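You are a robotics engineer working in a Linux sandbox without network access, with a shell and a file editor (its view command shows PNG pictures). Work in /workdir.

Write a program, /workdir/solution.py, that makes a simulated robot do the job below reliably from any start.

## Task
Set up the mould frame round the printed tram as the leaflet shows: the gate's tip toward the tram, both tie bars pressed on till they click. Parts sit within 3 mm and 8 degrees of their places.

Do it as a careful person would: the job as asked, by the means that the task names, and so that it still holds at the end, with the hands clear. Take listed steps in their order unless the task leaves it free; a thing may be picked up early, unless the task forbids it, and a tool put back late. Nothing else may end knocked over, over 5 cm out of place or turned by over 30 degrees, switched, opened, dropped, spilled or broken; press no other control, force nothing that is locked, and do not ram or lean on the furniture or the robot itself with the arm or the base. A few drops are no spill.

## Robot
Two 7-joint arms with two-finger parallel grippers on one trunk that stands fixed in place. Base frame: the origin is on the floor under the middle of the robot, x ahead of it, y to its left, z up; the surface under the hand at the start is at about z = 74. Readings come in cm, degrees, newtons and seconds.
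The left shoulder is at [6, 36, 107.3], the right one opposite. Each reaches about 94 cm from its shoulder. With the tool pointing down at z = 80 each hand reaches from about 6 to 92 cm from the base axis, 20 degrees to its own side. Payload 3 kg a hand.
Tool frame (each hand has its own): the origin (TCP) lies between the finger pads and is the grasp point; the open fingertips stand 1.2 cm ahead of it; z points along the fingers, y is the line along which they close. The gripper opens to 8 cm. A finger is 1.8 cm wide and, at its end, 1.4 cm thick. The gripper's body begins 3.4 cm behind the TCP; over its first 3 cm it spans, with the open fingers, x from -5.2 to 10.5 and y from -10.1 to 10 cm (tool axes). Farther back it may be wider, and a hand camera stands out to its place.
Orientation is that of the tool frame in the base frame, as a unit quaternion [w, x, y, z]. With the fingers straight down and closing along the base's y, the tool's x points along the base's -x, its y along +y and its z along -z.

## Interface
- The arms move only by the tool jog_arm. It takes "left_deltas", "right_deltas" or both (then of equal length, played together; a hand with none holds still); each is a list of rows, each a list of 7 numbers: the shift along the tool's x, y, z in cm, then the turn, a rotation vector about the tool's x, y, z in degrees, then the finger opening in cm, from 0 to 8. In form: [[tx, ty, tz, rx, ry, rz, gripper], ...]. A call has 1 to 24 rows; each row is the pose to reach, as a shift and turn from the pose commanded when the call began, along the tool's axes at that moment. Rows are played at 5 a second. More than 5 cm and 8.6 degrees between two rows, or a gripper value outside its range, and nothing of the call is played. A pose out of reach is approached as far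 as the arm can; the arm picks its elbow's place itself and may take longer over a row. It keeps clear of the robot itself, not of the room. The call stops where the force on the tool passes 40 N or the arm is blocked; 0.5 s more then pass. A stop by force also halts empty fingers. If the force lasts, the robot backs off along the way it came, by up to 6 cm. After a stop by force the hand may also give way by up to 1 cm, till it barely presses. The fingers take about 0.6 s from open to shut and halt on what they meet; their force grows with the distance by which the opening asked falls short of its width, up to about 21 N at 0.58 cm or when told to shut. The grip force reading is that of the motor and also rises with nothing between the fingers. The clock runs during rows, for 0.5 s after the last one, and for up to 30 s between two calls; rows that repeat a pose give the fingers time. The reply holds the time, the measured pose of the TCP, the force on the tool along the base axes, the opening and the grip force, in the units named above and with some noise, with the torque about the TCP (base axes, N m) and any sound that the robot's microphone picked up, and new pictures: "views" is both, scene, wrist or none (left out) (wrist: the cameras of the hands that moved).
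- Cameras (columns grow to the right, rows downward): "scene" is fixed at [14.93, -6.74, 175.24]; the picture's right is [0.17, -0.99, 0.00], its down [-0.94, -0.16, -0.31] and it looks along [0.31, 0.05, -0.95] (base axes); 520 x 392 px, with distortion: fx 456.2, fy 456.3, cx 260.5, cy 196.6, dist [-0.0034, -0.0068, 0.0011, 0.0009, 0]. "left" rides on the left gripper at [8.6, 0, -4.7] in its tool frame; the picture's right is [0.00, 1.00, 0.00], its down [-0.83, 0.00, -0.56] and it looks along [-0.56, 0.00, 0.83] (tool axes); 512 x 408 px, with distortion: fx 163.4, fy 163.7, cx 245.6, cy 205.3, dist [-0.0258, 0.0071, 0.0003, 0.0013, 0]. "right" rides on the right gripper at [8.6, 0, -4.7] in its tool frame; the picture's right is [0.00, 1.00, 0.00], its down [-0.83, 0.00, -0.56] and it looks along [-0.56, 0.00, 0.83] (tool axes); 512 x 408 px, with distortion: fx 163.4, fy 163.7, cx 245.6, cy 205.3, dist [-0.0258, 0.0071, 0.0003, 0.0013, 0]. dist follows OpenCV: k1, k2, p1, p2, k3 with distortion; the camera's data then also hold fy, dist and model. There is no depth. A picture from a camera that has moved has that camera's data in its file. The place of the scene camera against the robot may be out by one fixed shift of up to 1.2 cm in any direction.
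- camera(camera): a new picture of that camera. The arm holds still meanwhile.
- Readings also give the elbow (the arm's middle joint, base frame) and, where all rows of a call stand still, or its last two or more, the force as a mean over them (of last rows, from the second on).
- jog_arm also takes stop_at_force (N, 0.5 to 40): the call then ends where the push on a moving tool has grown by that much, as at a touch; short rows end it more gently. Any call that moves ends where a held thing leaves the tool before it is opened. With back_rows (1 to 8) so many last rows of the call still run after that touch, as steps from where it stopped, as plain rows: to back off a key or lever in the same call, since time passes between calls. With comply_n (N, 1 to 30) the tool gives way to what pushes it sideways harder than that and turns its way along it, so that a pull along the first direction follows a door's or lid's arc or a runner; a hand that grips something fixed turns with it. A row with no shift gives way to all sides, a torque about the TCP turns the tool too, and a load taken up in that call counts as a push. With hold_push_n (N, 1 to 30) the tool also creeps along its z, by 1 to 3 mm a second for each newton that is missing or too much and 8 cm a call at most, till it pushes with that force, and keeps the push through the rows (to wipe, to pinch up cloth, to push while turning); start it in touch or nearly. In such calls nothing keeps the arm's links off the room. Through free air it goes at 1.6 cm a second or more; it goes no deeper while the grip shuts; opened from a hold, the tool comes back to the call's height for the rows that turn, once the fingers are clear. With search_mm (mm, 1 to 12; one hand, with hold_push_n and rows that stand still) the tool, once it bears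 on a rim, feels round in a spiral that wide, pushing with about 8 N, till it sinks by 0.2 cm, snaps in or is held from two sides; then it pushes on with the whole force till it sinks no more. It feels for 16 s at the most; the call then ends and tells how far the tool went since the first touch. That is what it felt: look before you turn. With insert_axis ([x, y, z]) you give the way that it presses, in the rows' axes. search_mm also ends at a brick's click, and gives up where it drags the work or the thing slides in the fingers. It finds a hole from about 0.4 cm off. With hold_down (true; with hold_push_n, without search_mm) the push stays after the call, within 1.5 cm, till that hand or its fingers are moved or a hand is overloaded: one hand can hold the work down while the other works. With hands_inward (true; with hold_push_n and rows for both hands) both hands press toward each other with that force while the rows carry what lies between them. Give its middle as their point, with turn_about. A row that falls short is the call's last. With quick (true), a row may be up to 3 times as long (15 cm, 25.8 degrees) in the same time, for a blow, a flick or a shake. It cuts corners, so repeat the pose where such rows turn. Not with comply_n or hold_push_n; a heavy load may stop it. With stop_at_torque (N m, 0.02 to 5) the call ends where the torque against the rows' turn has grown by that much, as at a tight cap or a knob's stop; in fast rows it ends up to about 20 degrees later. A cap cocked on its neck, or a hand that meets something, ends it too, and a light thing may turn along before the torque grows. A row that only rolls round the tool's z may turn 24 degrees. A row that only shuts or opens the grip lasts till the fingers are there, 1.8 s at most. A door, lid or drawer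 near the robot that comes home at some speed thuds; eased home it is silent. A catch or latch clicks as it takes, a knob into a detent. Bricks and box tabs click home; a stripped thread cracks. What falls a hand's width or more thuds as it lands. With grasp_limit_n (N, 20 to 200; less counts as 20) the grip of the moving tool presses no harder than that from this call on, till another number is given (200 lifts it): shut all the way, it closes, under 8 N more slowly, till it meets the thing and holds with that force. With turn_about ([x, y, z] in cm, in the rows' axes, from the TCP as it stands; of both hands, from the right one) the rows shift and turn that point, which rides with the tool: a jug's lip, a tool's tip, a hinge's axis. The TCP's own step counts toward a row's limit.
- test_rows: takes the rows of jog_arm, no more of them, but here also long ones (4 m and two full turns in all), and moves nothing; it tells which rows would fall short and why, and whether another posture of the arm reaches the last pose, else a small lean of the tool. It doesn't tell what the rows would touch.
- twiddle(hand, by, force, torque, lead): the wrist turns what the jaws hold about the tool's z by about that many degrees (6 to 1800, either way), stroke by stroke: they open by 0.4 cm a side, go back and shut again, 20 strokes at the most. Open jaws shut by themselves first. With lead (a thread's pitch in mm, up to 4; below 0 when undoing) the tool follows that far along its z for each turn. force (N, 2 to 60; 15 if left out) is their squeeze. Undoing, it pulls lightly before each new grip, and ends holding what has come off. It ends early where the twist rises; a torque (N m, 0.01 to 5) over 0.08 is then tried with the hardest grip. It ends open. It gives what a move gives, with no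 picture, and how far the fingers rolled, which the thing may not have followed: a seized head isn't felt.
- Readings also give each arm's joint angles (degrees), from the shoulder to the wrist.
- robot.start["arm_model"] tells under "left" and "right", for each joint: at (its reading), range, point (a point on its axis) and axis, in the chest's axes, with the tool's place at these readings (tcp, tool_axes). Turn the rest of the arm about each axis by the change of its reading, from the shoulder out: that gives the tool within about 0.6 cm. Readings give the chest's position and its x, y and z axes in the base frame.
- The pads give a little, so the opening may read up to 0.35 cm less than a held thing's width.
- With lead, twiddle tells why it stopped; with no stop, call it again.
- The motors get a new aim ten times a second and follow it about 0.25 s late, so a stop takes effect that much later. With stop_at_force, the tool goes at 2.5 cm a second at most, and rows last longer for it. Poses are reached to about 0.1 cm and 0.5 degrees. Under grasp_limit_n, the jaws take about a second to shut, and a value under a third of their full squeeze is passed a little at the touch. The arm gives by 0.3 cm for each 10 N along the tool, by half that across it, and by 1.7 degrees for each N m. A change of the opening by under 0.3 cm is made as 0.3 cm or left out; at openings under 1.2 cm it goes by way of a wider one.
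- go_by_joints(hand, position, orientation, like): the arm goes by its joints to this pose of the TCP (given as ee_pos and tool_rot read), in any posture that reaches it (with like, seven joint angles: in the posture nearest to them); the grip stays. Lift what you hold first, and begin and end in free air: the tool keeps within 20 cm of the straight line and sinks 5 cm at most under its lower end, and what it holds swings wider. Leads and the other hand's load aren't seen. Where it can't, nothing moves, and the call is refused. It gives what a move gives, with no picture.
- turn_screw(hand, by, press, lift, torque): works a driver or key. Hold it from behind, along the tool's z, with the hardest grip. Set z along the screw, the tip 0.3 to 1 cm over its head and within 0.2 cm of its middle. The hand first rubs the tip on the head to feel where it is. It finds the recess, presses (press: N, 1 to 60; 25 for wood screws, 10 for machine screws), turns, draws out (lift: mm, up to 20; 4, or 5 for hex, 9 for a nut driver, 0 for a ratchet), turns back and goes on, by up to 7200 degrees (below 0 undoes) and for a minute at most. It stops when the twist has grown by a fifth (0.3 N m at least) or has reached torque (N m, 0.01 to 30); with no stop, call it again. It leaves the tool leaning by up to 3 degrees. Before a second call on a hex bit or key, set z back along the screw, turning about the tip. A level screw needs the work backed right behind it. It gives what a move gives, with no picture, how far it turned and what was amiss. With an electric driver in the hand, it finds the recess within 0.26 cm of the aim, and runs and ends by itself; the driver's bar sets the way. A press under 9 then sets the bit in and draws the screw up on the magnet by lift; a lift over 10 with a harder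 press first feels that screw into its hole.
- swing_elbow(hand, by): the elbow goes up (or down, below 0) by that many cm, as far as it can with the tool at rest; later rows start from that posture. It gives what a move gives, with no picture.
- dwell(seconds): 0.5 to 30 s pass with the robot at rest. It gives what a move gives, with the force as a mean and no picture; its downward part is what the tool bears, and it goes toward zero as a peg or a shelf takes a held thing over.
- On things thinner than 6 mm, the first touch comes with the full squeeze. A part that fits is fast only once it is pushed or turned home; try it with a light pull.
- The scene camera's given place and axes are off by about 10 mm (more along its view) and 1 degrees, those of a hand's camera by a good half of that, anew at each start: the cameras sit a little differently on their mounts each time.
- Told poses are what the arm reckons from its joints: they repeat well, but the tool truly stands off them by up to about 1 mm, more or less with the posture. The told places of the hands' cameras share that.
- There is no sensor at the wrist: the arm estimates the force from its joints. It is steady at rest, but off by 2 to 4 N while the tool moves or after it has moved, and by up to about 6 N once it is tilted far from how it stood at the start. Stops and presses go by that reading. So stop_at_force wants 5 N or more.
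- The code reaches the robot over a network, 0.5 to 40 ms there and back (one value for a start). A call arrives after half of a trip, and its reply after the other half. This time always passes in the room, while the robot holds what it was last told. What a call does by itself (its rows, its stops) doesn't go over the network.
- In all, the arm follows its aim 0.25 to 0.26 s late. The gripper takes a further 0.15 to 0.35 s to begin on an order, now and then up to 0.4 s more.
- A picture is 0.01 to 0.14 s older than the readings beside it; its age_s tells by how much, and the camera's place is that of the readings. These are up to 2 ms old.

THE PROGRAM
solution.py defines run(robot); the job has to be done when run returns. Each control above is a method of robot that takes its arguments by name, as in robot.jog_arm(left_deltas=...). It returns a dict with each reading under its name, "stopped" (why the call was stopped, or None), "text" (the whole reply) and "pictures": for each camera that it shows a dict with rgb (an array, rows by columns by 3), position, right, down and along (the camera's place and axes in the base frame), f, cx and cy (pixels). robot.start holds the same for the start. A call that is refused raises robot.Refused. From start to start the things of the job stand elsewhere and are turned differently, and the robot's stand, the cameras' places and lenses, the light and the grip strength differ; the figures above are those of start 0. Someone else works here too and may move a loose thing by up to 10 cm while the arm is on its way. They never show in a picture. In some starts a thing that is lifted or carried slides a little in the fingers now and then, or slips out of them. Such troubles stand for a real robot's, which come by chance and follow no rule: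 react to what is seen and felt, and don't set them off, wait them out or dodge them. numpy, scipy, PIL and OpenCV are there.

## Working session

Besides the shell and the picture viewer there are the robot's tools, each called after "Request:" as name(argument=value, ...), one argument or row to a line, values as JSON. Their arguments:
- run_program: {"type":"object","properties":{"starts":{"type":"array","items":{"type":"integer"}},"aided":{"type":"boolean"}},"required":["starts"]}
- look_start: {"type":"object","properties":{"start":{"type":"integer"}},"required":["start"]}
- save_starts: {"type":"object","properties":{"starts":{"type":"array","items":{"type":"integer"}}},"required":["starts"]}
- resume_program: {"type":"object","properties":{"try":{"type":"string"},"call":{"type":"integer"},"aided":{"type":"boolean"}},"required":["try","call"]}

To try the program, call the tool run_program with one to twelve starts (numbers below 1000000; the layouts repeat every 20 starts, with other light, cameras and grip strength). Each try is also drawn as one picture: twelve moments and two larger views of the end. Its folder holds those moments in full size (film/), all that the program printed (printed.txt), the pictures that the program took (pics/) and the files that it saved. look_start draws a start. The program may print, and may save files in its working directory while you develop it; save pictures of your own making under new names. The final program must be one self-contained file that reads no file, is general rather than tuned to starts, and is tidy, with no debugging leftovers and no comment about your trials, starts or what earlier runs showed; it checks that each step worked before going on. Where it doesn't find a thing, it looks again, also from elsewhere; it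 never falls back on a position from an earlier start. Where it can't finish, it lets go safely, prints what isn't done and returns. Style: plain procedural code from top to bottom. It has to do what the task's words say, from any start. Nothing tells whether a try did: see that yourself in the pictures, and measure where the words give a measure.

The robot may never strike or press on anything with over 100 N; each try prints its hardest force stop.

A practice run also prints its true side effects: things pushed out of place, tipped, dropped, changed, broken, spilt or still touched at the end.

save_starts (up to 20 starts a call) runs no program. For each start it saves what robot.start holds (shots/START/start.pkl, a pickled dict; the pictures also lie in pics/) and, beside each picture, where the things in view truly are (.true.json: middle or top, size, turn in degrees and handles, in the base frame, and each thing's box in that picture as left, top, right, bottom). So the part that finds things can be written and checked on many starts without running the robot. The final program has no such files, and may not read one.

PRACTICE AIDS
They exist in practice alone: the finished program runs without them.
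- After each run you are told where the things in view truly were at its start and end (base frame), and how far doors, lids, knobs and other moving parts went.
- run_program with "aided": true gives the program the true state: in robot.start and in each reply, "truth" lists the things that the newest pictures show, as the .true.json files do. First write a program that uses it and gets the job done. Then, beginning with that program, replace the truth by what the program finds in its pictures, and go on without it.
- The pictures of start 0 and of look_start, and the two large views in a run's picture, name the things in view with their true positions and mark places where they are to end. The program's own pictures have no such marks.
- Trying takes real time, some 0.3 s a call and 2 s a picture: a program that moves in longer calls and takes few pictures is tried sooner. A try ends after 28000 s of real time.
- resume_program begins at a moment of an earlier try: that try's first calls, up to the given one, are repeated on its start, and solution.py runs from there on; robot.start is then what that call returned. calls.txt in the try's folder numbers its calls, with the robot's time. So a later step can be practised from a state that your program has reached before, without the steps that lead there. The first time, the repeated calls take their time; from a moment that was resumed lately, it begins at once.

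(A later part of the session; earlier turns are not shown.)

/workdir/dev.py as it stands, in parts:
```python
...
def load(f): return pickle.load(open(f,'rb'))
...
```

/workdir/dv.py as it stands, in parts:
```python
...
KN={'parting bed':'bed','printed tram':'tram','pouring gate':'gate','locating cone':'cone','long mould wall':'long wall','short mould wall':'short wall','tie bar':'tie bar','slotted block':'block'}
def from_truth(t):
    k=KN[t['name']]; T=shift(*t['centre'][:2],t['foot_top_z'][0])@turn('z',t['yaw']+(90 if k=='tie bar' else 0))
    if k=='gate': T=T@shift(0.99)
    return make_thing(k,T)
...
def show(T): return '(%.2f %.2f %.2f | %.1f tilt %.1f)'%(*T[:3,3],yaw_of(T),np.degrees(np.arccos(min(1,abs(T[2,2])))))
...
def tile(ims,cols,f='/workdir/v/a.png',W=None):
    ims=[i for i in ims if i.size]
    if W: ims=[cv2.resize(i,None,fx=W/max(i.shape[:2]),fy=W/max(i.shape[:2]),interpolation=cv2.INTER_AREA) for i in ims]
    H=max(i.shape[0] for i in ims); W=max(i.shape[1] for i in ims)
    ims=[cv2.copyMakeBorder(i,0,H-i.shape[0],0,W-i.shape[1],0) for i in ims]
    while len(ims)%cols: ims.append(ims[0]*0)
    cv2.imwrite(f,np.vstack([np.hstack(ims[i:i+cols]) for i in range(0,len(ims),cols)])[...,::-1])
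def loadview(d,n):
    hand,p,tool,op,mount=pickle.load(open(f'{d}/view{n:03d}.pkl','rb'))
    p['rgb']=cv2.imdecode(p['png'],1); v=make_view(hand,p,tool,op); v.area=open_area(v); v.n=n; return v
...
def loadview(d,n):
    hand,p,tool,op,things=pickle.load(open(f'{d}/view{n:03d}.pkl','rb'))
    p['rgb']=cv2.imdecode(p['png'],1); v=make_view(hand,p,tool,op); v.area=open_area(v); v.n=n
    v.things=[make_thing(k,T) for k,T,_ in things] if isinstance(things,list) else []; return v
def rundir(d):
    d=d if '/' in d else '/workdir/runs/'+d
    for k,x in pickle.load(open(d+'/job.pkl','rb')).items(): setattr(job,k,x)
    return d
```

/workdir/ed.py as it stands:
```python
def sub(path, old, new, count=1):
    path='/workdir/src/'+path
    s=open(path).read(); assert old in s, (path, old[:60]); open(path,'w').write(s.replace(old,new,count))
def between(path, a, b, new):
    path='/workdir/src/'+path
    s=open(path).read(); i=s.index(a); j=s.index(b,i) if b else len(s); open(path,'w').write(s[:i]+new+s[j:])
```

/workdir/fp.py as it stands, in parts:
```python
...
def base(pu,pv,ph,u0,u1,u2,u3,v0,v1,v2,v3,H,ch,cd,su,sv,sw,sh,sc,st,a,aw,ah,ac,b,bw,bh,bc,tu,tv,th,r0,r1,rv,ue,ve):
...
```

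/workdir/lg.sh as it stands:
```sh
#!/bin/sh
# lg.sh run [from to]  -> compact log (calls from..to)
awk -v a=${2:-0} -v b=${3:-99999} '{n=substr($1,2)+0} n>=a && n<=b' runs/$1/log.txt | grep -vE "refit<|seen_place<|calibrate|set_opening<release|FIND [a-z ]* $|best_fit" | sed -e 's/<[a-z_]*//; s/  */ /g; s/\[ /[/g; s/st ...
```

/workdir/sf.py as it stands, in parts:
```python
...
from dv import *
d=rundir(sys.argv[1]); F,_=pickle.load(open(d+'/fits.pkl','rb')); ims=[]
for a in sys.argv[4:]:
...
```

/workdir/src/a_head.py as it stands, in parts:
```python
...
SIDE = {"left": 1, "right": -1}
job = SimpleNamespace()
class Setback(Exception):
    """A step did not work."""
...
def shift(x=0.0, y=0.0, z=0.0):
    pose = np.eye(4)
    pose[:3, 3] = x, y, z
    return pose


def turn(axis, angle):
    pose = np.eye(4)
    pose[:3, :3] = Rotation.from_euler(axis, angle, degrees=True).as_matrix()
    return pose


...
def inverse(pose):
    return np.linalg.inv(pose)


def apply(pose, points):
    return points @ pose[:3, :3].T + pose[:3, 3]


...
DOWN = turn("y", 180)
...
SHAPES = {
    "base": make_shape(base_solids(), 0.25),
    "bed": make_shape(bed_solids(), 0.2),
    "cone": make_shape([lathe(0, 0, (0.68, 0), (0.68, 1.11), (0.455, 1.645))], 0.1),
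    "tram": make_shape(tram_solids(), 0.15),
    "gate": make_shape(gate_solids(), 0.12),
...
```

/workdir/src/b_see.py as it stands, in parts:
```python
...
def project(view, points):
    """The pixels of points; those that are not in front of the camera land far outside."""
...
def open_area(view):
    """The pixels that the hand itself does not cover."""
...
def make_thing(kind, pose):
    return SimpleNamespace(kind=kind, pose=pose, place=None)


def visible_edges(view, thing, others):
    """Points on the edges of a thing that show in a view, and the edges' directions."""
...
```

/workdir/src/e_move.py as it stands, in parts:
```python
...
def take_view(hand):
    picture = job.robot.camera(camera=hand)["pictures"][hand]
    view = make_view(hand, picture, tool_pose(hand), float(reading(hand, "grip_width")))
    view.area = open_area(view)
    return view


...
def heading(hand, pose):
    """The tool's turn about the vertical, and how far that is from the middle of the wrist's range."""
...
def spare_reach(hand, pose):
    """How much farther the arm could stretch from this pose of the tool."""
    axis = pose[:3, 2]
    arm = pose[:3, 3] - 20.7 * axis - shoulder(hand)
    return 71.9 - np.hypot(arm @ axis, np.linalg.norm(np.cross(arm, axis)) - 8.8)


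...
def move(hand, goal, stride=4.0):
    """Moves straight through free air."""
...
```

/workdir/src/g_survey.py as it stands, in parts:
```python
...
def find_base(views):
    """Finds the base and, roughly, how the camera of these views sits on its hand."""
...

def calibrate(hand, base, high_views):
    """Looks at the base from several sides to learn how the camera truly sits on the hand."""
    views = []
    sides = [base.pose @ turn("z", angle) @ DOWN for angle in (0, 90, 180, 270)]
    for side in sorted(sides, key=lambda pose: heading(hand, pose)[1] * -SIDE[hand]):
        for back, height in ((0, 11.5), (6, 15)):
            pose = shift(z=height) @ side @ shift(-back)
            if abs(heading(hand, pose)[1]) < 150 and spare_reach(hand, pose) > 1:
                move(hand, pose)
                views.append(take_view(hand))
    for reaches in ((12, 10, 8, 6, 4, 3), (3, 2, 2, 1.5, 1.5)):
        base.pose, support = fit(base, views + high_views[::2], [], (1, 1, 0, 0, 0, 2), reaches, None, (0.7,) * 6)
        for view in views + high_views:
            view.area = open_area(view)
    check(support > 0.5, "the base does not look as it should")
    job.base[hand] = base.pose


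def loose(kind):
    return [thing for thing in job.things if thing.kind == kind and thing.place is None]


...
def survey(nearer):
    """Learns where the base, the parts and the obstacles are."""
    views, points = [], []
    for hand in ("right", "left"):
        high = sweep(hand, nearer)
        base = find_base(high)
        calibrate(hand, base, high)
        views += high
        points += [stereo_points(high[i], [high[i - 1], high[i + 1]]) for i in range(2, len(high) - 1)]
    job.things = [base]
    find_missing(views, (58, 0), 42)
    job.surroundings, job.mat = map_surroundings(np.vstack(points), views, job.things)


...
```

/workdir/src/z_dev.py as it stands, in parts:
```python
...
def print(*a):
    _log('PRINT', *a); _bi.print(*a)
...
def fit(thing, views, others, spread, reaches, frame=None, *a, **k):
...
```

View /workdir/v/a.png

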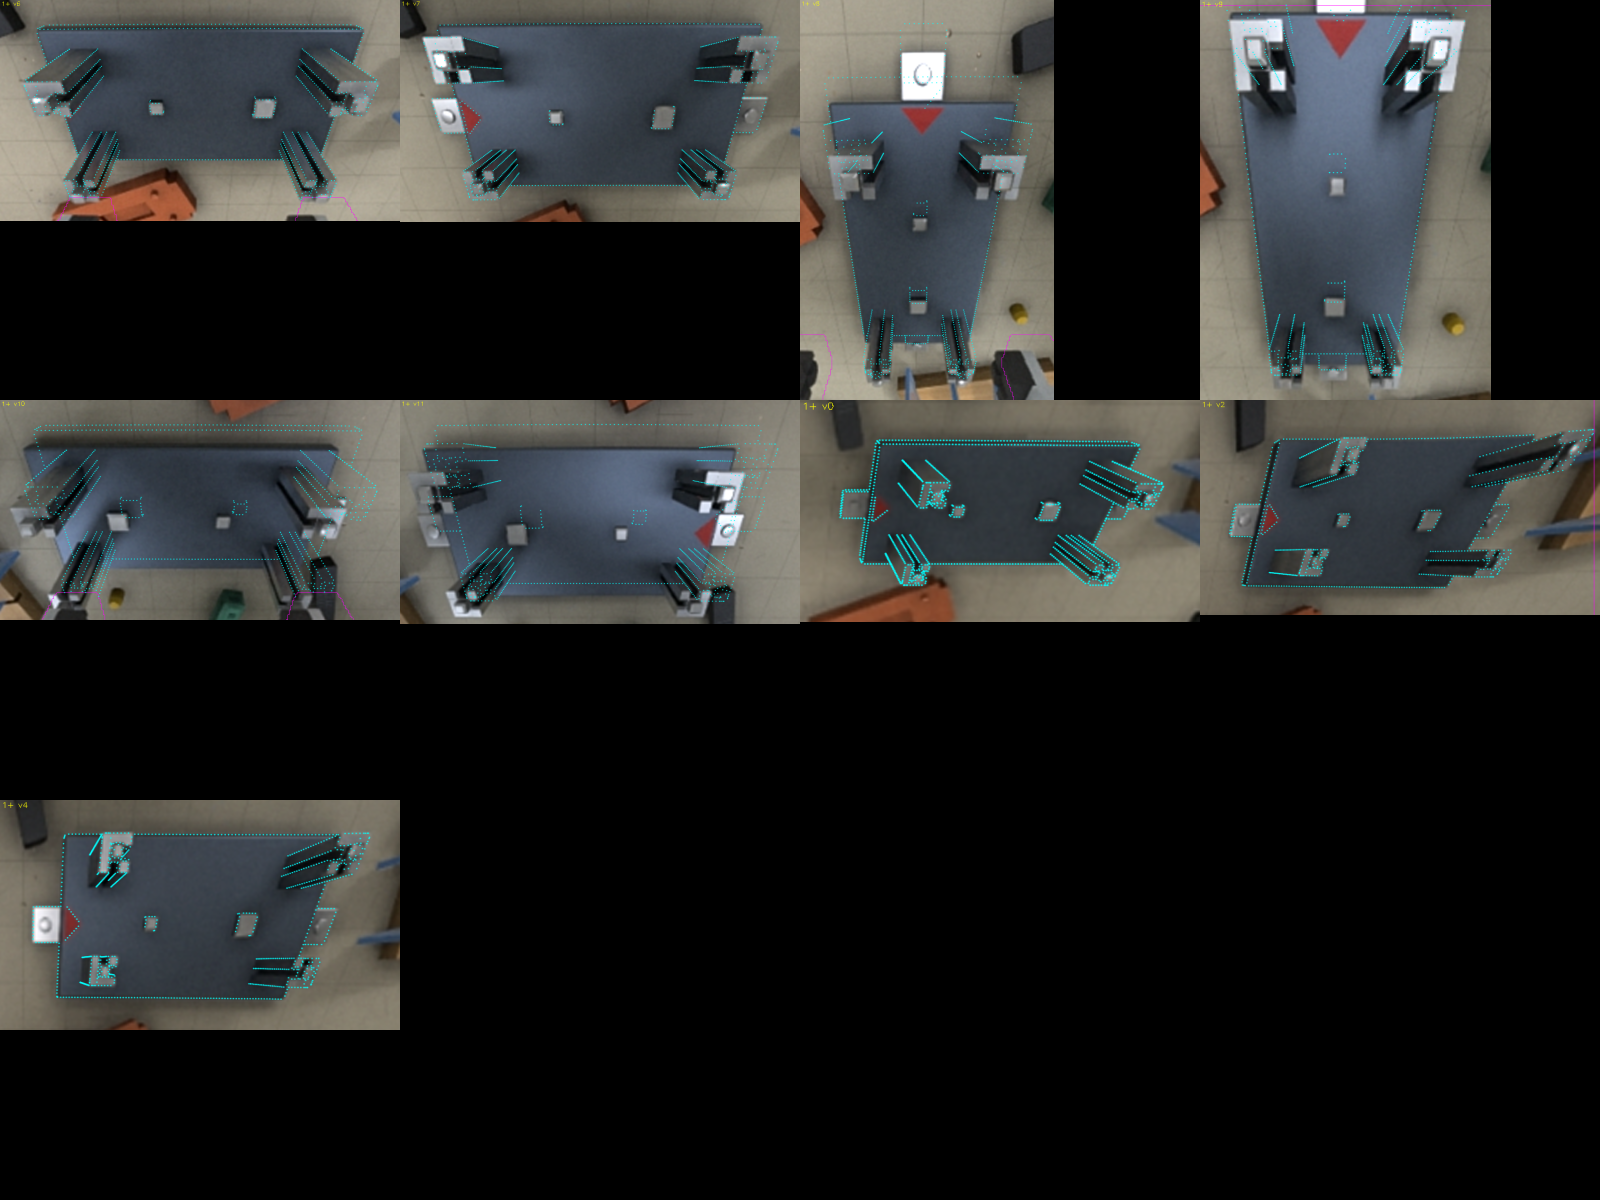

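```bash
cd /workdir && python - <<'EOF'
from ed import *
between('g_survey.py','def calibrate','def loose','''def calibrate(hand, base, views, high_views):
    """Learns from views of the base, taken from several sides, how the camera truly sits on the hand.
    The high views leave open how far the camera and the base are both shifted, so such shifts are tried."""
    rough_pose, rough_mount, told = base.pose, job.mount[hand], high_views[0].told
    for offset in sorted(itertools.product((0, 0.7, -0.7, 1.4, -1.4), repeat=2), key=np.linalg.norm):
        base.pose, job.mount[hand] = shift(*offset) @ rough_pose, inverse(told) @ shift(*offset) @ told @ rough_mount
        for reaches in ((12, 10, 8, 6, 4, 3), (3, 2, 2, 1.5, 1.5)):
            base.pose, _ = fit(base, views + high_views[::2], [], (1, 1, 0, 0, 0, 2), reaches, None, (0.7,) * 6)
            for view in views + high_views:
                view.area = open_area(view)
        if min(fit(base, [view], [], (0,) * 6, (1.5,))[1] for view in views) > 0.5:
            job.base[hand] = base.pose
            return
    raise Setback("the base does not look as it should")


''')
sub('g_survey.py','def calibrate','''def circle(hand, base):
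    """Pictures of the base from the sides that the wrist can turn to."""
    views = []
    sides = [base.pose @ turn("z", angle) @ DOWN for angle in (0, 90, 180, 270)]
    for side in sorted(sides, key=lambda pose: heading(hand, pose)[1] * -SIDE[hand]):
        for back, height in ((0, 11.5), (6, 15)):
            pose = shift(z=height) @ side @ shift(-back)
            if abs(heading(hand, pose)[1]) < 150 and spare_reach(hand, pose) > 1:
                move(hand, pose)
                views.append(take_view(hand))
    return views


def calibrate''')
sub('g_survey.py','calibrate(hand, base, high)\n','calibrate(hand, base, circle(hand, base), high)\n')
EOF
cat > t9.py <<'EOF'
from dv import *
import dv
f0=dv.fit
def f(*a,**k):
    r=f0(*a,**k)
    if len(a[4])==1: print('%.2f'%r[1],end=' ')
    return r
dv.fit=f
for r in sys.argv[1:]:
    d=rundir(r); V=[loadview(d,n) for n in range(min(26,len(glob.glob(d+'/view*'))))]; V=[v for v in V if not v.things]
    for h in ('right','left'):
        W=[v for v in V if v.hand==h]; t=time.time(); job.mount[h]=np.eye(4)
        for v in W: v.area=open_area(v)
        b=find_base(W[:6]); calibrate(h,b,W[6:],W[:6]); print(r,h,show(b.pose),'%.0fs'%(time.time()-t),flush=True)
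EOF
(python t9.py 013_start32 013_start25 012_start5 010_start2 010_start4 > o1.txt 2>&1 &  python t9.py 013_start23 013_start30 012_start12 010_start11 010_start18 > o2.txt 2>&1; wait); cat o1.txt o2.txt; ./lg.sh 013_start30 55 150
```

```text
0.86 0.87 0.40 0.47 0.23 0.21 0.87 0.86 0.20 0.24 0.25 0.21 0.87 0.86 0.36 0.41 0.18 0.15 0.87 0.86 0.19 0.19 0.19 0.19 0.87 0.86 0.84 0.83 0.88 0.74 013_start32 right (47.83 4.99 74.00 | -90.0 tilt 0.0) 6s
0.90 0.82 0.83 0.79 0.81 0.58 013_start32 left (47.71 4.91 74.00 | -89.9 tilt 0.0) 3s
0.76 0.73 0.73 0.70 0.71 0.74 013_start25 right (52.88 4.98 74.00 | -89.9 tilt 0.0) 3s
0.86 0.86 0.84 0.79 0.82 0.81 013_start25 left (52.76 5.10 74.00 | -89.9 tilt 0.0) 3s
0.86 0.85 0.83 0.83 0.84 0.84 012_start5 right (52.81 5.00 74.00 | -90.0 tilt 0.0) 3s
0.87 0.88 0.84 0.83 0.82 0.84 012_start5 left (52.76 5.07 74.00 | -90.0 tilt 0.0) 3s
0.87 0.89 0.85 0.84 0.85 0.87 010_start2 right (62.83 -5.00 74.00 | -90.0 tilt 0.0) 4s
0.76 0.80 0.77 0.78 0.79 0.81 010_start2 left (62.72 -5.05 74.00 | -90.0 tilt 0.0) 3s
0.88 0.84 0.86 0.80 0.80 0.86 010_start4 right (47.78 4.96 74.00 | -90.0 tilt 0.0) 3s
0.88 0.87 0.85 0.82 0.84 0.87 010_start4 left (47.78 5.11 74.00 | -90.0 tilt 0.0) 2s
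0.90 0.89 0.85 0.79 0.85 0.87 013_start23 right (57.79 -0.04 74.00 | -90.1 tilt 0.0) 3s
0.80 0.81 0.79 0.77 0.78 0.81 013_start23 left (57.87 0.05 74.00 | -90.0 tilt 0.0) 3s
0.90 0.89 0.84 0.83 0.86 0.88 013_start30 right (52.81 -4.95 74.00 | -89.9 tilt 0.0) 3s
0.83 0.86 0.78 0.78 0.84 0.84 013_start30 left (52.91 -4.98 74.00 | -89.9 tilt 0.0) 2s
0.86 0.70 0.81 0.78 0.77 0.76 012_start12 right (47.84 4.99 74.00 | -90.1 tilt 0.0) 4s
0.85 0.85 0.81 0.79 0.82 0.84 012_start12 left (47.83 5.10 74.00 | -90.0 tilt 0.0) 3s
0.89 0.91 0.88 0.83 0.89 0.88 010_start11 right (57.82 0.02 74.00 | -90.0 tilt 0.0) 4s
0.85 0.84 0.81 0.74 0.81 0.77 010_start11 left (57.91 -0.04 74.00 | -90.0 tilt 0.0) 3s
0.77 0.78 0.72 0.70 0.72 0.76 010_start18 right (57.83 -0.02 74.00 | -90.0 tilt 0.0) 4s
0.80 0.77 0.75 0.68 0.76 0.77 010_start18 left (57.74 0.06 74.00 | -90.0 tilt 0.0) 3s
#55 find_rack FIND block (44.77 15.93 74.08|105.6 t0.1)0.59 (26.23 -24.52 73.99|0.1 t0.4)0.43 (26.17 35.55 74.00|-0.1 t0.0)0.32 
#55 find_missing FIND_RACK rack b(44.77 15.93 74.08|105.6 t0.1)0.59 l0.83 l0.87 s0.91 s0.93 7s
#55 find_missing FIND bed (66.58 -13.45 74.00|78.5 t0.2)0.89 2s
#55 find_missing FIND tram (36.28 0.66 74.04|46.5 t0.3)0.87 
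#55 find_missing FIND gate (40.39 -27.30 74.06|98.6 t0.1)0.88 3s
#55 find_missing FIND cone (38.95 -33.26 74.03|-0.7 t0.1)0.98 (39.21 -15.98 74.07|-9.4 t0.1)0.95 (44.84 -14.44 74.05|7.7 t0.2)0.95 
#55 find_missing FIND tie bar (58.81 21.79 74.06|68.6 t0.4)0.90 (45.70 2.83 74.03|91.8 t0.2)0.65 
#55 fill CHOOSE bed (66.58 -13.45 74.00|78.5 t0.2) right cost 3.8 grip (1.50 0.00 1.45|165.0 t0.0) open 7.8 RELAY 
#61 come_down REFIT bed 0.91 
#61 come_down FIND bed (66.49 -13.49 74.00|78.3 t0.0)0.91 
#63 creep jog r saf8 (66.81 -12.03 75.51|-117.0 t0.1) miss [0.01 -0.01 0.06] F [-3.5 0.6 2.4] w8.00 
#64 pick REFIT bed 0.89 
#65 set_opening jog r (66.82 -12.03 75.53|-116.9 t0.0) miss [0.02 -0.01 0.08] F [-2.5 0.3 2.5] w5.87 
#66 set_down OPEN_SPOT (61.00 -23.00 74.00|135.0 t0.0) 
#68 move jog r (60.47 -21.22 87.99|-49.9 t0.3) miss [0.53 0.72 -0.01] F [-1. 1.3 1.3] w1.23 the held thing left the tool; the commanded pose is now the measured one ['hea
#68 fill PRINT bed: the arm was stopped (stopped in row 9 (right hand): the held thing left the tool; the commanded pose is now the measured one)
#68 set_down OPEN_SPOT (61.00 -23.00 74.00|135.0 t0.0) 
#69 fill PRINT bed: it slipped out of the fingers
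#76 look_again REFIT cone 0.94 
#76 find_missing FIND bed (62.47 -20.71 74.04|121.6 t0.1)0.89 
#76 fill CHOOSE bed (62.47 -20.71 74.04|121.6 t0.1) right cost 1.7 grip (-3.00 0.00 1.45|-0.0 t0.0) open 7.1 
#79 come_down REFIT bed 0.88 
#79 come_down FIND bed (62.50 -20.70 73.99|-58.5 t0.1)0.63 
#81 creep jog r saf8 (64.03 -23.22 75.41|121.7 t0.1) miss [-0.04 0.04 -0.04] F [-0.4 1.1 1. ] w7.10 
#82 pick REFIT bed 0.88 
#83 set_opening jog r (64.02 -23.22 75.42|121.7 t0.1) miss [-0.05 0.04 -0.03] F [1.6 2.6 0. ] w5.70 
#88 line_up HAND fit14 bed v31 H0 0.84 [-0.07 0. -0. ] H1 0.84 [-0.07 -0.01 -0.16] 
#90 line_up HAND fit16 bed v32 H0 0.86 [0.01 -0. -0.12] H1 0.85 [0.01 -0.03 0.05] 
#92 creep jog r saf8 (52.82 -2.06 76.60|-90.2 t0.3) miss [0.02 0.01 0.13] F [-0.5 0.3 1.8] w5.70 TOUCH 
#95 in_place fit19 bed v33 (52.80 -4.99 75.22|-90.1 t0.1) d [0.01 -0.03 0.03 -0.14 -0.02 -0.18] s0.94
#95 put_in IN_PLACE bed True 
#95 fill CHOOSE cone (39.21 -15.98 74.07|-9.4 t0.1) right cost 0.1 grip (0.00 0.00 1.35|-90.0 t0.0) open 2.8 
#99 come_down REFIT cone 0.99 
#99 come_down FIND cone (39.14 -15.91 73.97|-0.1 t0.1)0.99 
#101 creep jog r saf8 (39.14 -15.98 75.39|-99.4 t0.2) miss [0.01 -0.01 -0. ] F [-0.2 1.2 2.8] w2.78 
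#102 pick REFIT cone 0.86 
#103 set_opening jog r (39.14 -15.97 75.39|-99.4 t0.2) miss [0.01 0. -0. ] F [0.3 1.6 2.6] w1.25 
#108 line_up HAND fit24 cone v36 H0 0.80 [-0.01 0.01 -0. ] H1 0.87 [-0.24 0.11 0.45] 
#110 line_up HAND fit27 cone v37 H0 0.83 [-0.03 0.02 -0. ] H1 0.86 [-0.13 0.05 1.02] 
#112 creep jog r saf8 (51.01 -0.35 78.21|-90.0 t0.2) miss [-0.02 -0. 0.04] F [0.3 2.7 2.4] w1.25 
#115 in_place fit32 cone v38 (50.97 -0.32 76.84|0.2 t0.3) d [-0.02 -0.04 0. 0.08 0.31 -0. ] s0.94
#115 put_in IN_PLACE cone True 
#115 fill CHOOSE cone (38.95 -33.26 74.03|-0.7 t0.1) right cost 0.1 grip (0.00 0.00 1.35|-135.0 t0.0) open 2.8 
#119 come_down REFIT cone 0.98 
#119 come_down FIND cone (38.96 -33.20 74.00|-0.6 t0.1)0.98 
#121 creep jog r saf8 (38.97 -33.23 75.39|-135.6 t0.1) miss [0.02 -0.01 0.01] F [-0.4 1.1 1.9] w2.75 
#122 pick REFIT cone 0.78 
#123 set_opening jog r (38.98 -33.24 75.39|-135.6 t0.1) miss [0.03 -0.02 0.01] F [-0.3 1. 1.8] w1.26 
#128 line_up HAND fit37 cone v41 H0 0.89 [0.06 -0. -0. ] H1 0.90 [-0.01 0.06 -0.96] 
#130 line_up HAND fit40 cone v42 H0 0.83 [-0.03 0.01 -0. ] H1 0.85 [-0.16 0.07 1.37] 
#132 creep jog r saf8 (54.62 -0.24 78.19|-89.8 t0.3) miss [0. 0.05 0.01] F [-1.3 2.2 1.1] w1.26 
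#135 in_place fit45 cone v43 (54.61 -0.30 76.84|45.1 t0.7) d [0.01 -0.02 0. 0.54 -0.46 -0. ] s0.91
#135 put_in IN_PLACE cone True 
#135 fill CHOOSE cone (44.77 -14.45 74.04|7.7 t0.1) right cost 1.5 grip (0.00 0.00 1.55|-150.0 t10.0) open 2.8 
#139 come_down REFIT cone 0.97 
#139 come_down FIND cone (44.80 -14.40 73.96|5.4 t0.0)0.97 
#141 creep jog r saf8 (44.76 -14.45 75.58|-142.4 t9.9) miss [-0.01 -0.02 0.02] F [0.2 2.2 0.9] w2.75 
#142 pick REFIT cone 0.89 
#143 set_opening jog r (44.76 -14.45 75.58|-142.4 t9.9) miss [-0.01 -0.02 0.02] F [0.1 2.1 1. ] w1.26 
#148 line_up HAND fit50 cone v46 H0 0.87 [-0.04 0.01 -0. ] H1 0.87 [-0.14 0.05 0.85] 
#150 line_up HAND fit53 cone v47 H0 0.79 [0. 0.02 -0. ] H1 0.83 [-0.3 0.16 1.08] 
```

```bash
cd /workdir && ./lg.sh 013_start23 56 1000 | grep -vE "REFIT|come_down FIND|IN_PLACE|find_" | head -120; grep -h "heard" runs/013_*/raw.txt | sort | uniq -c
```

```text
#63 creep jog r saf8 (65.25 -18.55 75.45|33.2 t0.1) miss [0.04 0.02 -0.03] F [-0.4 3.6 -0.4] w7.10 
#65 set_opening jog r (65.25 -18.56 75.45|33.2 t0.1) miss [0.04 0.01 -0.03] F [-0.4 3.4 -0.2] w5.70 
#66 move jog r (65.25 -18.57 78.49|33.2 t0.2) miss [0.04 -0. 0.01] F [1.6 4.2 0.9] w4.55 the held thing left the tool; the commanded pose is now the measured one 
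#66 fill PRINT bed: the arm was stopped (stopped in row 5 (right hand): the held thing left the tool; the commanded pose is now the measured one)
#66 set_down OPEN_SPOT (65.00 -19.00 74.00|-135.0 t0.0) 
#67 fill PRINT bed: it slipped out of the fingers
#75 fill CHOOSE bed (66.45 -17.76 74.01|33.0 t0.3) right cost 2.1 grip (-1.50 0.00 1.45|-0.0 t0.0) open 7.1 
#81 creep jog r saf8 (65.12 -18.56 75.40|33.0 t0.1) miss [-0.02 0.02 -0.07] F [-1.6 0.9 1.9] w7.10 
#83 set_opening jog r (65.11 -18.57 75.40|33.0 t0.2) miss [-0.03 0.01 -0.07] F [-1.8 0.7 1.5] w5.70 
#88 line_up HAND fit14 bed v31 H0 0.84 [0.03 0.06 0.06] H1 0.85 [0.03 0. -0.05] 
#90 line_up HAND fit16 bed v32 H0 0.86 [-0.02 0. -0.09] H1 0.85 [-0.02 -0.04 -0.08] 
#92 creep jog r saf8 (57.81 1.55 76.59|-90.3 t0.0) miss [-0.01 0.03 0.12] F [1.2 1.8 1.6] w5.70 
#95 in_place fit19 bed v33 (57.78 0.01 75.23|-90.3 t0.2) d [-0. 0.02 0.01 0.04 -0.19 -0.24] s0.91
#95 fill CHOOSE cone (48.55 -3.57 73.95|-6.9 t0.1) right cost 0.2 grip (0.00 0.00 1.35|-75.0 t0.0) open 2.8 
#101 creep jog r saf8 (48.48 -3.47 75.35|-82.0 t0.2) miss [-0.01 0.04 0.04] F [-0.6 2. 1.8] w2.77 
#103 set_opening jog r (48.49 -3.47 75.28|-82.0 t0.3) miss [0. 0.04 -0.03] F [-0.7 1.8 1.7] w1.26 
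#108 line_up HAND fit24 cone v36 H0 0.64 [-0.03 0.02 0. ] H1 0.83 [0.28 -0.23 -2.51] SLID [0.28 -0.23 -2.51]
#108 fill PRINT cone: it has slid too far in the fingers
#108 set_down OPEN_SPOT (65.00 -19.00 74.00|-45.0 t0.0) 
#112 creep jog r saf6 (65.00 -18.96 75.25|-119.9 t0.1) miss [0. 0.04 0.2 ] F [-1. 2. 2.4] w1.26 TOUCH 
#121 fill CHOOSE cone (64.91 -19.14 74.03|-1.7 t0.0) right cost 0.2 grip (0.00 0.00 1.35|-120.0 t0.0) open 2.8 
#126 creep jog r saf8 (64.91 -19.08 75.35|-121.8 t0.2) miss [0.01 0.06 -0.01] F [1.3 3.1 2.4] w2.77 
#128 set_opening jog r (64.90 -19.08 75.35|-121.8 t0.2) miss [0. 0.06 -0.01] F [1.3 3.2 2.3] w1.26 
#133 line_up HAND fit33 cone v42 H0 0.71 [-0.06 0.02 0. ] H1 0.85 [0.24 -0.23 -3.54] SLID [0.24 -0.23 -3.54]
#133 fill PRINT cone: it has slid too far in the fingers
#133 set_down OPEN_SPOT (65.00 -19.00 74.00|0.0 t0.0) 
#137 creep jog r saf6 (65.02 -18.90 75.35|-120.2 t0.1) miss [0.02 0.1 0.3 ] F [-0.2 2.1 4.4] w1.26 TOUCH 
#146 fill CHOOSE cone (64.44 -18.60 73.99|-0.7 t0.1) right cost 0.2 grip (0.00 0.00 1.35|-120.0 t0.0) open 2.8 
#151 creep jog r saf8 (64.47 -18.56 75.34|-120.7 t0.0) miss [0.06 -0.01 0.01] F [0.3 0.9 0.9] w2.74 
#153 set_opening jog r (64.46 -18.55 75.34|-120.7 t0.0) miss [0.05 0. 0.01] F [0.4 0.9 1.1] w1.26 
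#158 line_up HAND fit42 cone v48 H0 0.78 [-0.09 0.02 -0. ] H1 0.83 [-0.37 0.19 0.66] 
#160 line_up HAND fit45 cone v49 H0 0.84 [-0.03 0. -0. ] H1 0.91 [0.08 -0.08 -1.42] 
#162 creep jog r saf8 (55.98 4.64 78.16|-90.2 t0.4) miss [-0.02 0.01 0.02] F [1.1 3.7 3.8] w1.26 
#165 in_place fit50 cone v50 (55.98 4.63 76.89|30.1 t0.2) d [0.01 -0.03 0.01 -0.08 0.19 0. ] s0.92
#165 fill CHOOSE cone (70.13 1.82 73.95|2.6 t0.1) right cost 0.3 grip (0.00 0.00 1.35|-150.0 t0.0) open 2.8 
#171 creep jog r saf8 (70.04 1.70 75.25|-147.2 t0.0) miss [0.01 -0.05 -0.04] F [-2.4 4.2 1.9] w2.77 
#173 set_opening jog r (70.04 1.70 75.25|-147.2 t0.0) miss [0.01 -0.05 -0.04] F [-2.4 4.1 2.1] w1.26 
#178 line_up HAND fit55 cone v53 H0 0.93 [-0.04 0.04 -0. ] H1 0.93 [-0.15 0.07 1.15] 
#180 line_up HAND fit58 cone v54 H0 0.80 [-0.01 0.01 -0. ] H1 0.85 [-0.2 0.12 1.62] 
#182 creep jog r saf8 (59.63 4.65 78.04|-90.0 t0.3) miss [0.02 0.04 0. ] F [-0.4 0.6 4.4] w1.26 
#185 in_place fit63 cone v55 (59.61 4.61 76.89|59.9 t0.5) d [0.02 -0.03 0. 0.12 -0.49 0. ] s0.96
#185 fill CHOOSE cone (47.05 -0.10 73.95|8.8 t0.1) right cost 0.5 grip (0.00 0.00 1.55|-105.0 t0.0) open 2.8 
#191 creep jog r saf8 (47.01 -0.12 75.48|-96.3 t0.2) miss [0.05 -0.04 -0.02] F [0.2 3.9 2.2] w2.74 
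#193 set_opening jog r (47.01 -0.12 75.48|-96.3 t0.2) miss [0.05 -0.04 -0.02] F [0.1 3.7 2.1] w1.26 
#198 line_up HAND fit68 cone v58 H0 0.81 [0.02 0.03 -0. ] H1 0.79 [-0.27 0.2 3.25] 
#200 line_up HAND fit71 cone v59 H0 0.68 [0. 0.01 0. ] H1 0.80 [-0.09 0.08 -0.68] SLID [-0.09 0.08 -0.68]
#202 creep jog r saf8 (59.66 -2.85 78.33|-105.0 t0.7) miss [0.07 0.03 -0.01] F [2.7 3.6 3.3] w1.26 
#205 in_place fit76 cone v60 (59.63 -2.88 76.84|-0.2 t0.2) d [0.08 -0.06 0. 0.1 -0.12 0. ] s0.95
#205 fill CHOOSE tram (53.03 -16.18 73.96|76.5 t0.6) right cost 0.1 grip (0.00 0.00 1.90|180.0 t0.0) open 3.4 
#211 creep jog r saf8 (53.07 -16.13 75.90|-103.0 t0.2) miss [0.06 -0.02 0.01] F [-0.7 3.1 2.1] w3.37 
#213 set_opening jog r (53.07 -16.13 75.90|-103.0 t0.2) miss [0.06 -0.02 0.01] F [-0.9 3. 2.1] w1.92 
#218 line_up HAND fit81 tram v63 H0 0.50 [0.15 0.01 0.02] H1 0.69 [0.08 0.1 -10.45] SLID [0.08 0.1 -10.45]
#220 line_up HAND fit84 tram v64 H0 0.62 [0.02 -0. 0.02] H1 0.75 [-0.06 0.06 10.41] SLID [-0.06 0.06 10.41]
#222 creep jog r saf8 (57.80 0.62 78.34|-90.2 t0.2) miss [0. 0.02 0.08] F [0.2 2.2 4.6] w1.92 
#225 in_place fit89 tram v65 (57.78 0.54 76.34|89.6 t0.7) d [0. -0.03 0. -0.66 0.16 -0.17] s0.89
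#225 fill CHOOSE gate (65.07 -2.19 74.02|-36.5 t0.5) right cost 5.8 grip (0.00 0.00 1.90|-150.0 t10.0) open 4.7 RELAY 
#231 creep jog r saf8 (65.12 -2.27 75.95|175.2 t10.1) miss [-0.04 0.05 0.06] F [1.3 3.1 3.9] w4.62 
#233 set_opening jog r (65.14 -2.27 75.91|175.2 t10.1) miss [-0.02 0.05 0.02] F [0.4 3.4 3.7] w1.74 
#234 set_down OPEN_SPOT (65.00 -19.00 74.00|-45.0 t0.0) 
#238 creep jog r saf6 (65.04 -18.99 75.77|135.2 t10.1) miss [0.04 0.01 0.17] F [-0.7 2.3 2.3] w1.74 TOUCH 
#247 fill CHOOSE gate (64.70 -18.61 74.06|-43.5 t0.1) right cost 0.5 grip (0.00 0.00 1.90|-0.0 t0.0) open 3.2 
#252 creep jog r saf8 (64.69 -18.57 75.93|-44.0 t0.1) miss [0.01 0.01 -0.01] F [0.8 3.7 3.3] w3.15 
#254 set_opening jog r (64.69 -18.58 75.93|-44.0 t0.1) miss [0.01 0. -0.01] F [1. 3.8 3.2] w1.70 
#259 line_up HAND fit98 gate v73 H0 0.92 [0.03 0.02 -0.01] H1 0.91 [-0.03 0.05 -0.2 ] 
#261 line_up HAND fit101 gate v74 H0 0.82 [-0.02 0.01 0.04] H1 0.87 [-0.07 0.06 -1.19] 
#263 creep jog r saf8 (57.83 -5.02 78.23|-90.2 t0.4) miss [0.01 0.01 0.07] F [1.1 3. 3.2] w1.70 TOUCH 
#266 in_place fit106 gate v75 (57.78 -5.09 76.35|-89.8 t0.3) d [0.03 -0.07 -0.03 -0.19 0.27 0.26] s0.75
#266 fill CHOOSE long wall (51.04 21.38 74.80|113.4 t0.0) left cost 1.5 grip (0.00 0.00 5.00|-0.0 t0.0) open 1.8 
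#272 creep jog l saf8 (51.02 21.21 79.85|113.3 t0.1) miss [-0.08 -0.09 0.04] F [0.1 -0.8 1.4] w1.81 
#274 set_opening jog l (51.02 21.21 79.86|113.3 t0.1) miss [-0.08 -0.09 0.05] F [-0.1 -0.8 1.6] w0.33 
#278 line_up HAND fit111 long wall v78 H0 0.92 [0.04 0.08 0.06] H1 0.94 [0.02 -0.08 0.65] 
#280 line_up HAND fit113 long wall v79 H0 0.97 [0.03 -0.04 -0.02] H1 0.98 [0.02 0.05 -0.15] 
#282 creep jog l saf8 (60.94 -0.14 85.26|90.2 t0.2) miss [-0.02 -0.02 0.01] F [-0.7 -0.5 -0.4] w0.33 
#283 seat jog l (60.99 -0.05 85.27|90.1 t0.2) miss [0.03 -0.08 0.02] F [-0.7 -1.8 -1. ] w0.33 
#284 seat jog l (60.97 -0.17 85.24|90.1 t0.3) miss [0.01 0.1 -0.01] F [-0.1 2.3 -0.7] w0.33 
#285 seat jog l (60.97 -0.15 85.22|90.1 t0.2) miss [0.01 -0.03 -0.03] F [-0.6 0.2 -0.7] w0.33 
#286 creep jog l saf8 (60.97 -0.13 80.25|90.0 t0.2) miss [0.01 -0.01 0.16] F [0. 0.3 1.5] w0.33 TOUCH 
#289 in_place fit116 long wall v80 (61.04 0.04 75.18|90.1 t0.1) d [0.03 0. 0. 0.02 0.11 0.05] s0.96
#289 fill CHOOSE long wall (55.28 23.22 74.80|113.4 t0.0) left cost 1.5 grip (0.00 0.00 5.00|-0.0 t0.0) open 1.8 
#293 creep jog l saf8 (55.29 23.14 79.78|113.5 t0.3) miss [-0.01 -0.05 -0.02] F [1.3 -1.3 0.7] w1.81 
#295 set_opening jog l (55.27 23.13 79.78|113.5 t0.3) miss [-0.03 -0.06 -0.02] F [0.2 -1.5 0.1] w0.33 
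#299 line_up HAND fit121 long wall v83 H0 0.59 [-0.01 0. 0.03] H1 0.81 [0.14 0.3 -0.49] SLID [0.14 0.3 -0.49]
#301 line_up HAND fit123 long wall v84 H0 0.82 [0.03 -0.03 -0.1 ] H1 0.87 [0.64 0.3 0.89] 
#303 creep jog l saf8 (54.82 -0.07 85.98|89.9 t0.6) miss [0.09 0.05 0.43] F [-0.4 -0.6 0.9] w0.30 TOUCH 
#304 creep jog l saf8 (54.72 -0.06 80.94|90.0 t0.8) miss [-0.01 0.06 0.55] F [-0.6 0.6 0.8] w0.30 TOUCH 
#305 seat jog l hold_p=10 search=2.5 (54.64 0.00 80.92|90.3 t0.6) miss [-0.08 0.06 -0.02] F [1.7 -1.3 1.1] w0.30 it sank and bears again, or is held from two sides; the c
#306 creep jog l saf8 (54.68 -0.12 86.99|90.4 t0.9) miss [-0.05 -0. 0.02] F [-0.9 -0.5 -1.2] w0.30 
#309 line_up HAND fit125 long wall v85 H0 0.81 [-0. 0.01 0.01] H1 0.85 [-0.22 0.19 2.34] 
#311 line_up HAND fit127 long wall v86 H0 0.81 [0.03 -0. -0.01] H1 0.86 [0.06 0.04 1.04] 
#313 creep jog l saf8 (54.67 -0.10 86.05|90.3 t1.2) miss [-0.05 0.04 0.52] F [0. 0.3 1.1] w0.30 TOUCH 
#314 creep jog l saf8 (54.71 -0.05 80.92|90.2 t0.7) miss [-0.01 0.09 0.55] F [0.7 0. 1.5] w0.30 TOUCH 
#315 seat jog l hold_p=10 search=2.5 (54.62 -0.02 80.93|90.2 t0.8) miss [-0.09 0.03 0.01] F [1.3 -0.6 0.3] w0.30 it sank and bears again, or is held from two sides; the c
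#316 creep jog l saf8 (54.71 -0.12 86.95|90.3 t0.9) miss [-0.01 0.02 -0. ] F [0.6 0.1 -1.8] w0.30 
#319 line_up HAND fit129 long wall v87 H0 0.79 [-0.01 -0. -0. ] H1 0.84 [0.39 0.19 0.5 ] 
#321 line_up HAND fit131 long wall v88 H0 0.77 [-0.01 0.01 0.03] H1 0.86 [0.03 0.02 1.44] SLID [0.03 0.02 1.44]
#323 creep jog l saf8 (54.79 -0.09 86.46|89.8 t1.0) miss [0.08 0.11 0.88] F [-0.3 0. -0.2] w0.30 TOUCH 
#324 creep jog l saf8 (54.87 -0.03 86.41|89.8 t1.2) miss [0.16 0.17 5.99] F [1.7 0.6 1. ] w0.30 TOUCH 
#325 seat jog l hold_p=10 search=2.5 (54.68 -0.00 80.96|90.2 t1.4) miss [-0.19 0.03 -5.45] F [0.8 -1.3 1. ] w0.30 it sank and bears again, or is held from two sides; the 
#326 creep jog l saf8 (54.75 -0.20 86.95|90.2 t0.6) miss [0.04 -0. -0.05] F [0.6 0. -0.5] w0.30 
#326 fill PRINT long wall: it does not go in
#330 creep jog l saf6 (55.39 22.96 80.61|113.3 t1.0) miss [0. 0.03 0.81] F [1.6 -0.7 -0.4] w0.30 TOUCH 
#339 fill CHOOSE long wall (55.44 22.93 74.80|113.3 t0.0) left cost 1.5 grip (0.00 0.00 5.00|-0.0 t0.0) open 1.8 
#343 creep jog l saf8 (55.52 22.86 79.86|113.3 t0.2) miss [0.03 0.01 0.05] F [0.4 -0.5 1.7] w1.74 
#345 set_opening jog l (55.48 22.86 79.85|113.3 t0.1) miss [-0.01 0.01 0.04] F [-0.2 -0.6 0.6] w0.33 
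#349 line_up HAND fit143 long wall v94 H0 0.80 [0.07 0.06 0.11] H1 0.84 [0.17 -0.23 -0.56] 
#351 line_up HAND fit145 long wall v95 H0 0.90 [0. 0. -0.01] H1 0.89 [0.02 -0.09 -0.37] 
#353 creep jog l saf8 (54.66 -0.06 85.25|90.0 t0.0) miss [0.01 0.03 0.01] F [1.6 -0.3 1. ] w0.33 
#354 seat jog l (54.63 -0.03 85.27|89.9 t0.1) miss [-0.02 -0.09 0.03] F [1.6 -2.2 0.5] w0.33 
#355 seat jog l (54.69 -0.13 85.26|90.0 t0.2) miss [0.04 0.11 0.02] F [0.9 2.2 -0.3] w0.33 
#356 seat jog l (54.69 -0.12 85.25|90.0 t0.2) miss [0.04 -0.03 0.01] F [1.1 0.9 -0.7] w0.33 
#357 creep jog l saf8 (54.70 -0.11 80.26|90.0 t0.0) miss [0.05 -0.02 0.18] F [0.4 -0.1 2.3] w0.33 TOUCH 
#360 in_place fit148 long wall v96 (54.82 0.02 75.23|89.9 t0.8) d [0.06 -0.05 0.02 -0.8 -0.03 -0.08] s0.86
#360 fill CHOOSE short wall (42.65 17.71 74.80|113.3 t0.0) right cost 1.4 grip (0.00 0.00 4.55|180.0 t0.0) open 1.8 
#366 creep jog r saf8 (42.65 17.69 79.32|-66.8 t0.2) miss [0.03 -0.05 -0.04] F [0.9 4. 3.9] w1.85 
#368 set_opening jog r (42.64 17.69 79.32|-66.8 t0.1) miss [0.02 -0.05 -0.04] F [0.8 3.7 4.4] w0.33 
#373 line_up HAND fit153 short wall v99 H0 0.97 [0.03 0.03 0.08] H1 0.97 [0.02 0.06 -0.41] 
#375 line_up HAND fit155 short wall v100 H0 0.96 [-0.02 0.01 -0.08] H1 0.99 [-0.27 -0.14 6.33] 
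#377 creep jog r saf8 (57.82 -7.27 84.74|-179.9 t0.5) miss [0.02 0.01 -0.03] F [-0.9 2.7 2.3] w0.33 
#378 seat jog r (57.80 -7.29 84.76|-179.9 t0.5) miss [0.15 -0.01 -0.01] F [1.8 3.1 2.6] w0.33 
#379 seat jog r (57.89 -7.25 84.76|-179.9 t0.5) miss [-0.06 0.03 -0.01] F [-0.9 1.7 2.4] w0.33 
      4 heard: snap
      1 heard: thud
```

```bash
cd /workdir && cat > sh.py <<'EOF'
"""sh.py run cols width fit numbers: in-hand before (red) and after (cyan)"""
from dv import *
d=rundir(sys.argv[1]); F,TR=pickle.load(open(d+'/fits.pkl','rb')); ims=[]
for a in sys.argv[4:]:
    k,T0,T,vs,oth,*_=F[int(a)]; v=loadview(d,vs[-1]); sc=10 if k in('cone','gate','tram') else 4
    im=cv2.resize(np.clip(v.image,0,255).astype(np.uint8),None,fx=sc,fy=sc,interpolation=cv2.INTER_CUBIC); U=[]
    for P,col in ((T0,(255,0,255)),(T,(0,255,255))):
        uv=project(v,visible_edges(v,make_thing(k,P),[make_thing(*o) for o in oth])[0]); U.append(uv)
        for q in (uv+0.5)*sc-0.5: cv2.circle(im,(int(q[0]*16),int(q[1]*16)),24,col,-1,cv2.LINE_AA,4)
    U=np.vstack(U); lo=np.maximum(U.min(0)-8,0)*sc; hi=np.minimum(U.max(0)+8,[512,408])*sc
    im=im[int(lo[1]):int(hi[1]),int(lo[0]):int(hi[0])].copy(); cv2.putText(im,a,(3,24),0,0.9,(255,255,0),2); ims.append(im)
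    for t in TR.get(v.n,[]):
        t=t if isinstance(t,dict) else {}
        if KN.get(t.get('name'))==k and np.linalg.norm(np.array(t['centre'])-v.tool[:3,3])<6: print(a,k,'true centre in tool',apply(inverse(v.tool),np.array(t['centre'])),'believed',apply(inverse(v.tool)@T0,(SHAPES[k].low+SHAPES[k].high)/2),t['foot_top_z'],t['yaw'],t['size'])
tile(ims,int(sys.argv[2]),W=int(sys.argv[3]))
EOF
python sh.py 013_start23 5 330 24 33 55 71 81 84 98 111 121 123
```

```text
24 cone true centre in tool [ 0.11 -0.    0.45] believed [0.05 0.   0.48] [81.9, 83.6] 146.0 [1.4, 1.4, 1.7]
33 cone true centre in tool [-0.01  0.05  0.51] believed [0.04 0.   0.51] [81.8, 83.6] 148.0 [1.4, 1.4, 1.7]
55 cone true centre in tool [-0.04  0.08  0.36] believed [ 0.   -0.    0.43] [81.8, 83.5] 163.0 [1.4, 1.4, 1.7]
71 cone true centre in tool [0.01 0.02 0.68] believed [0.   0.03 0.66] [77.9, 79.6] 116.0 [1.4, 1.4, 1.7]
81 tram true centre in tool [-0.01  0.03  0.96] believed [ 0.04 -0.    0.73] [81.1, 83.3] -90.0 [5.2, 2.0, 2.2]
84 tram true centre in tool [0.01 0.02 0.97] believed [-0.01  0.01  0.83] [76.8, 79.8] -90.0 [5.2, 2.0, 2.2]
98 gate true centre in tool [-1.02 -0.03  1.04] believed [-1.02 -0.    0.94] [81.3, 83.2] -90.0 [3.8, 1.8, 1.9]
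111 long wall true centre in tool [ 0.15 -0.01  2.51] believed [0.11 0.   2.45] [83.1, 88.3] -90.0 [13.6, 0.4, 5.1]
121 long wall true centre in tool [-0.    0.01  3.12] believed [0.02 0.   2.41] [82.4, 87.5] -90.0 [13.6, 0.4, 5.1]
123 long wall true centre in tool [ 0.06 -0.04  3.19] believed [0.14 0.03 2.71] [81.2, 86.4] -90.0 [13.6, 0.4, 5.1]
```

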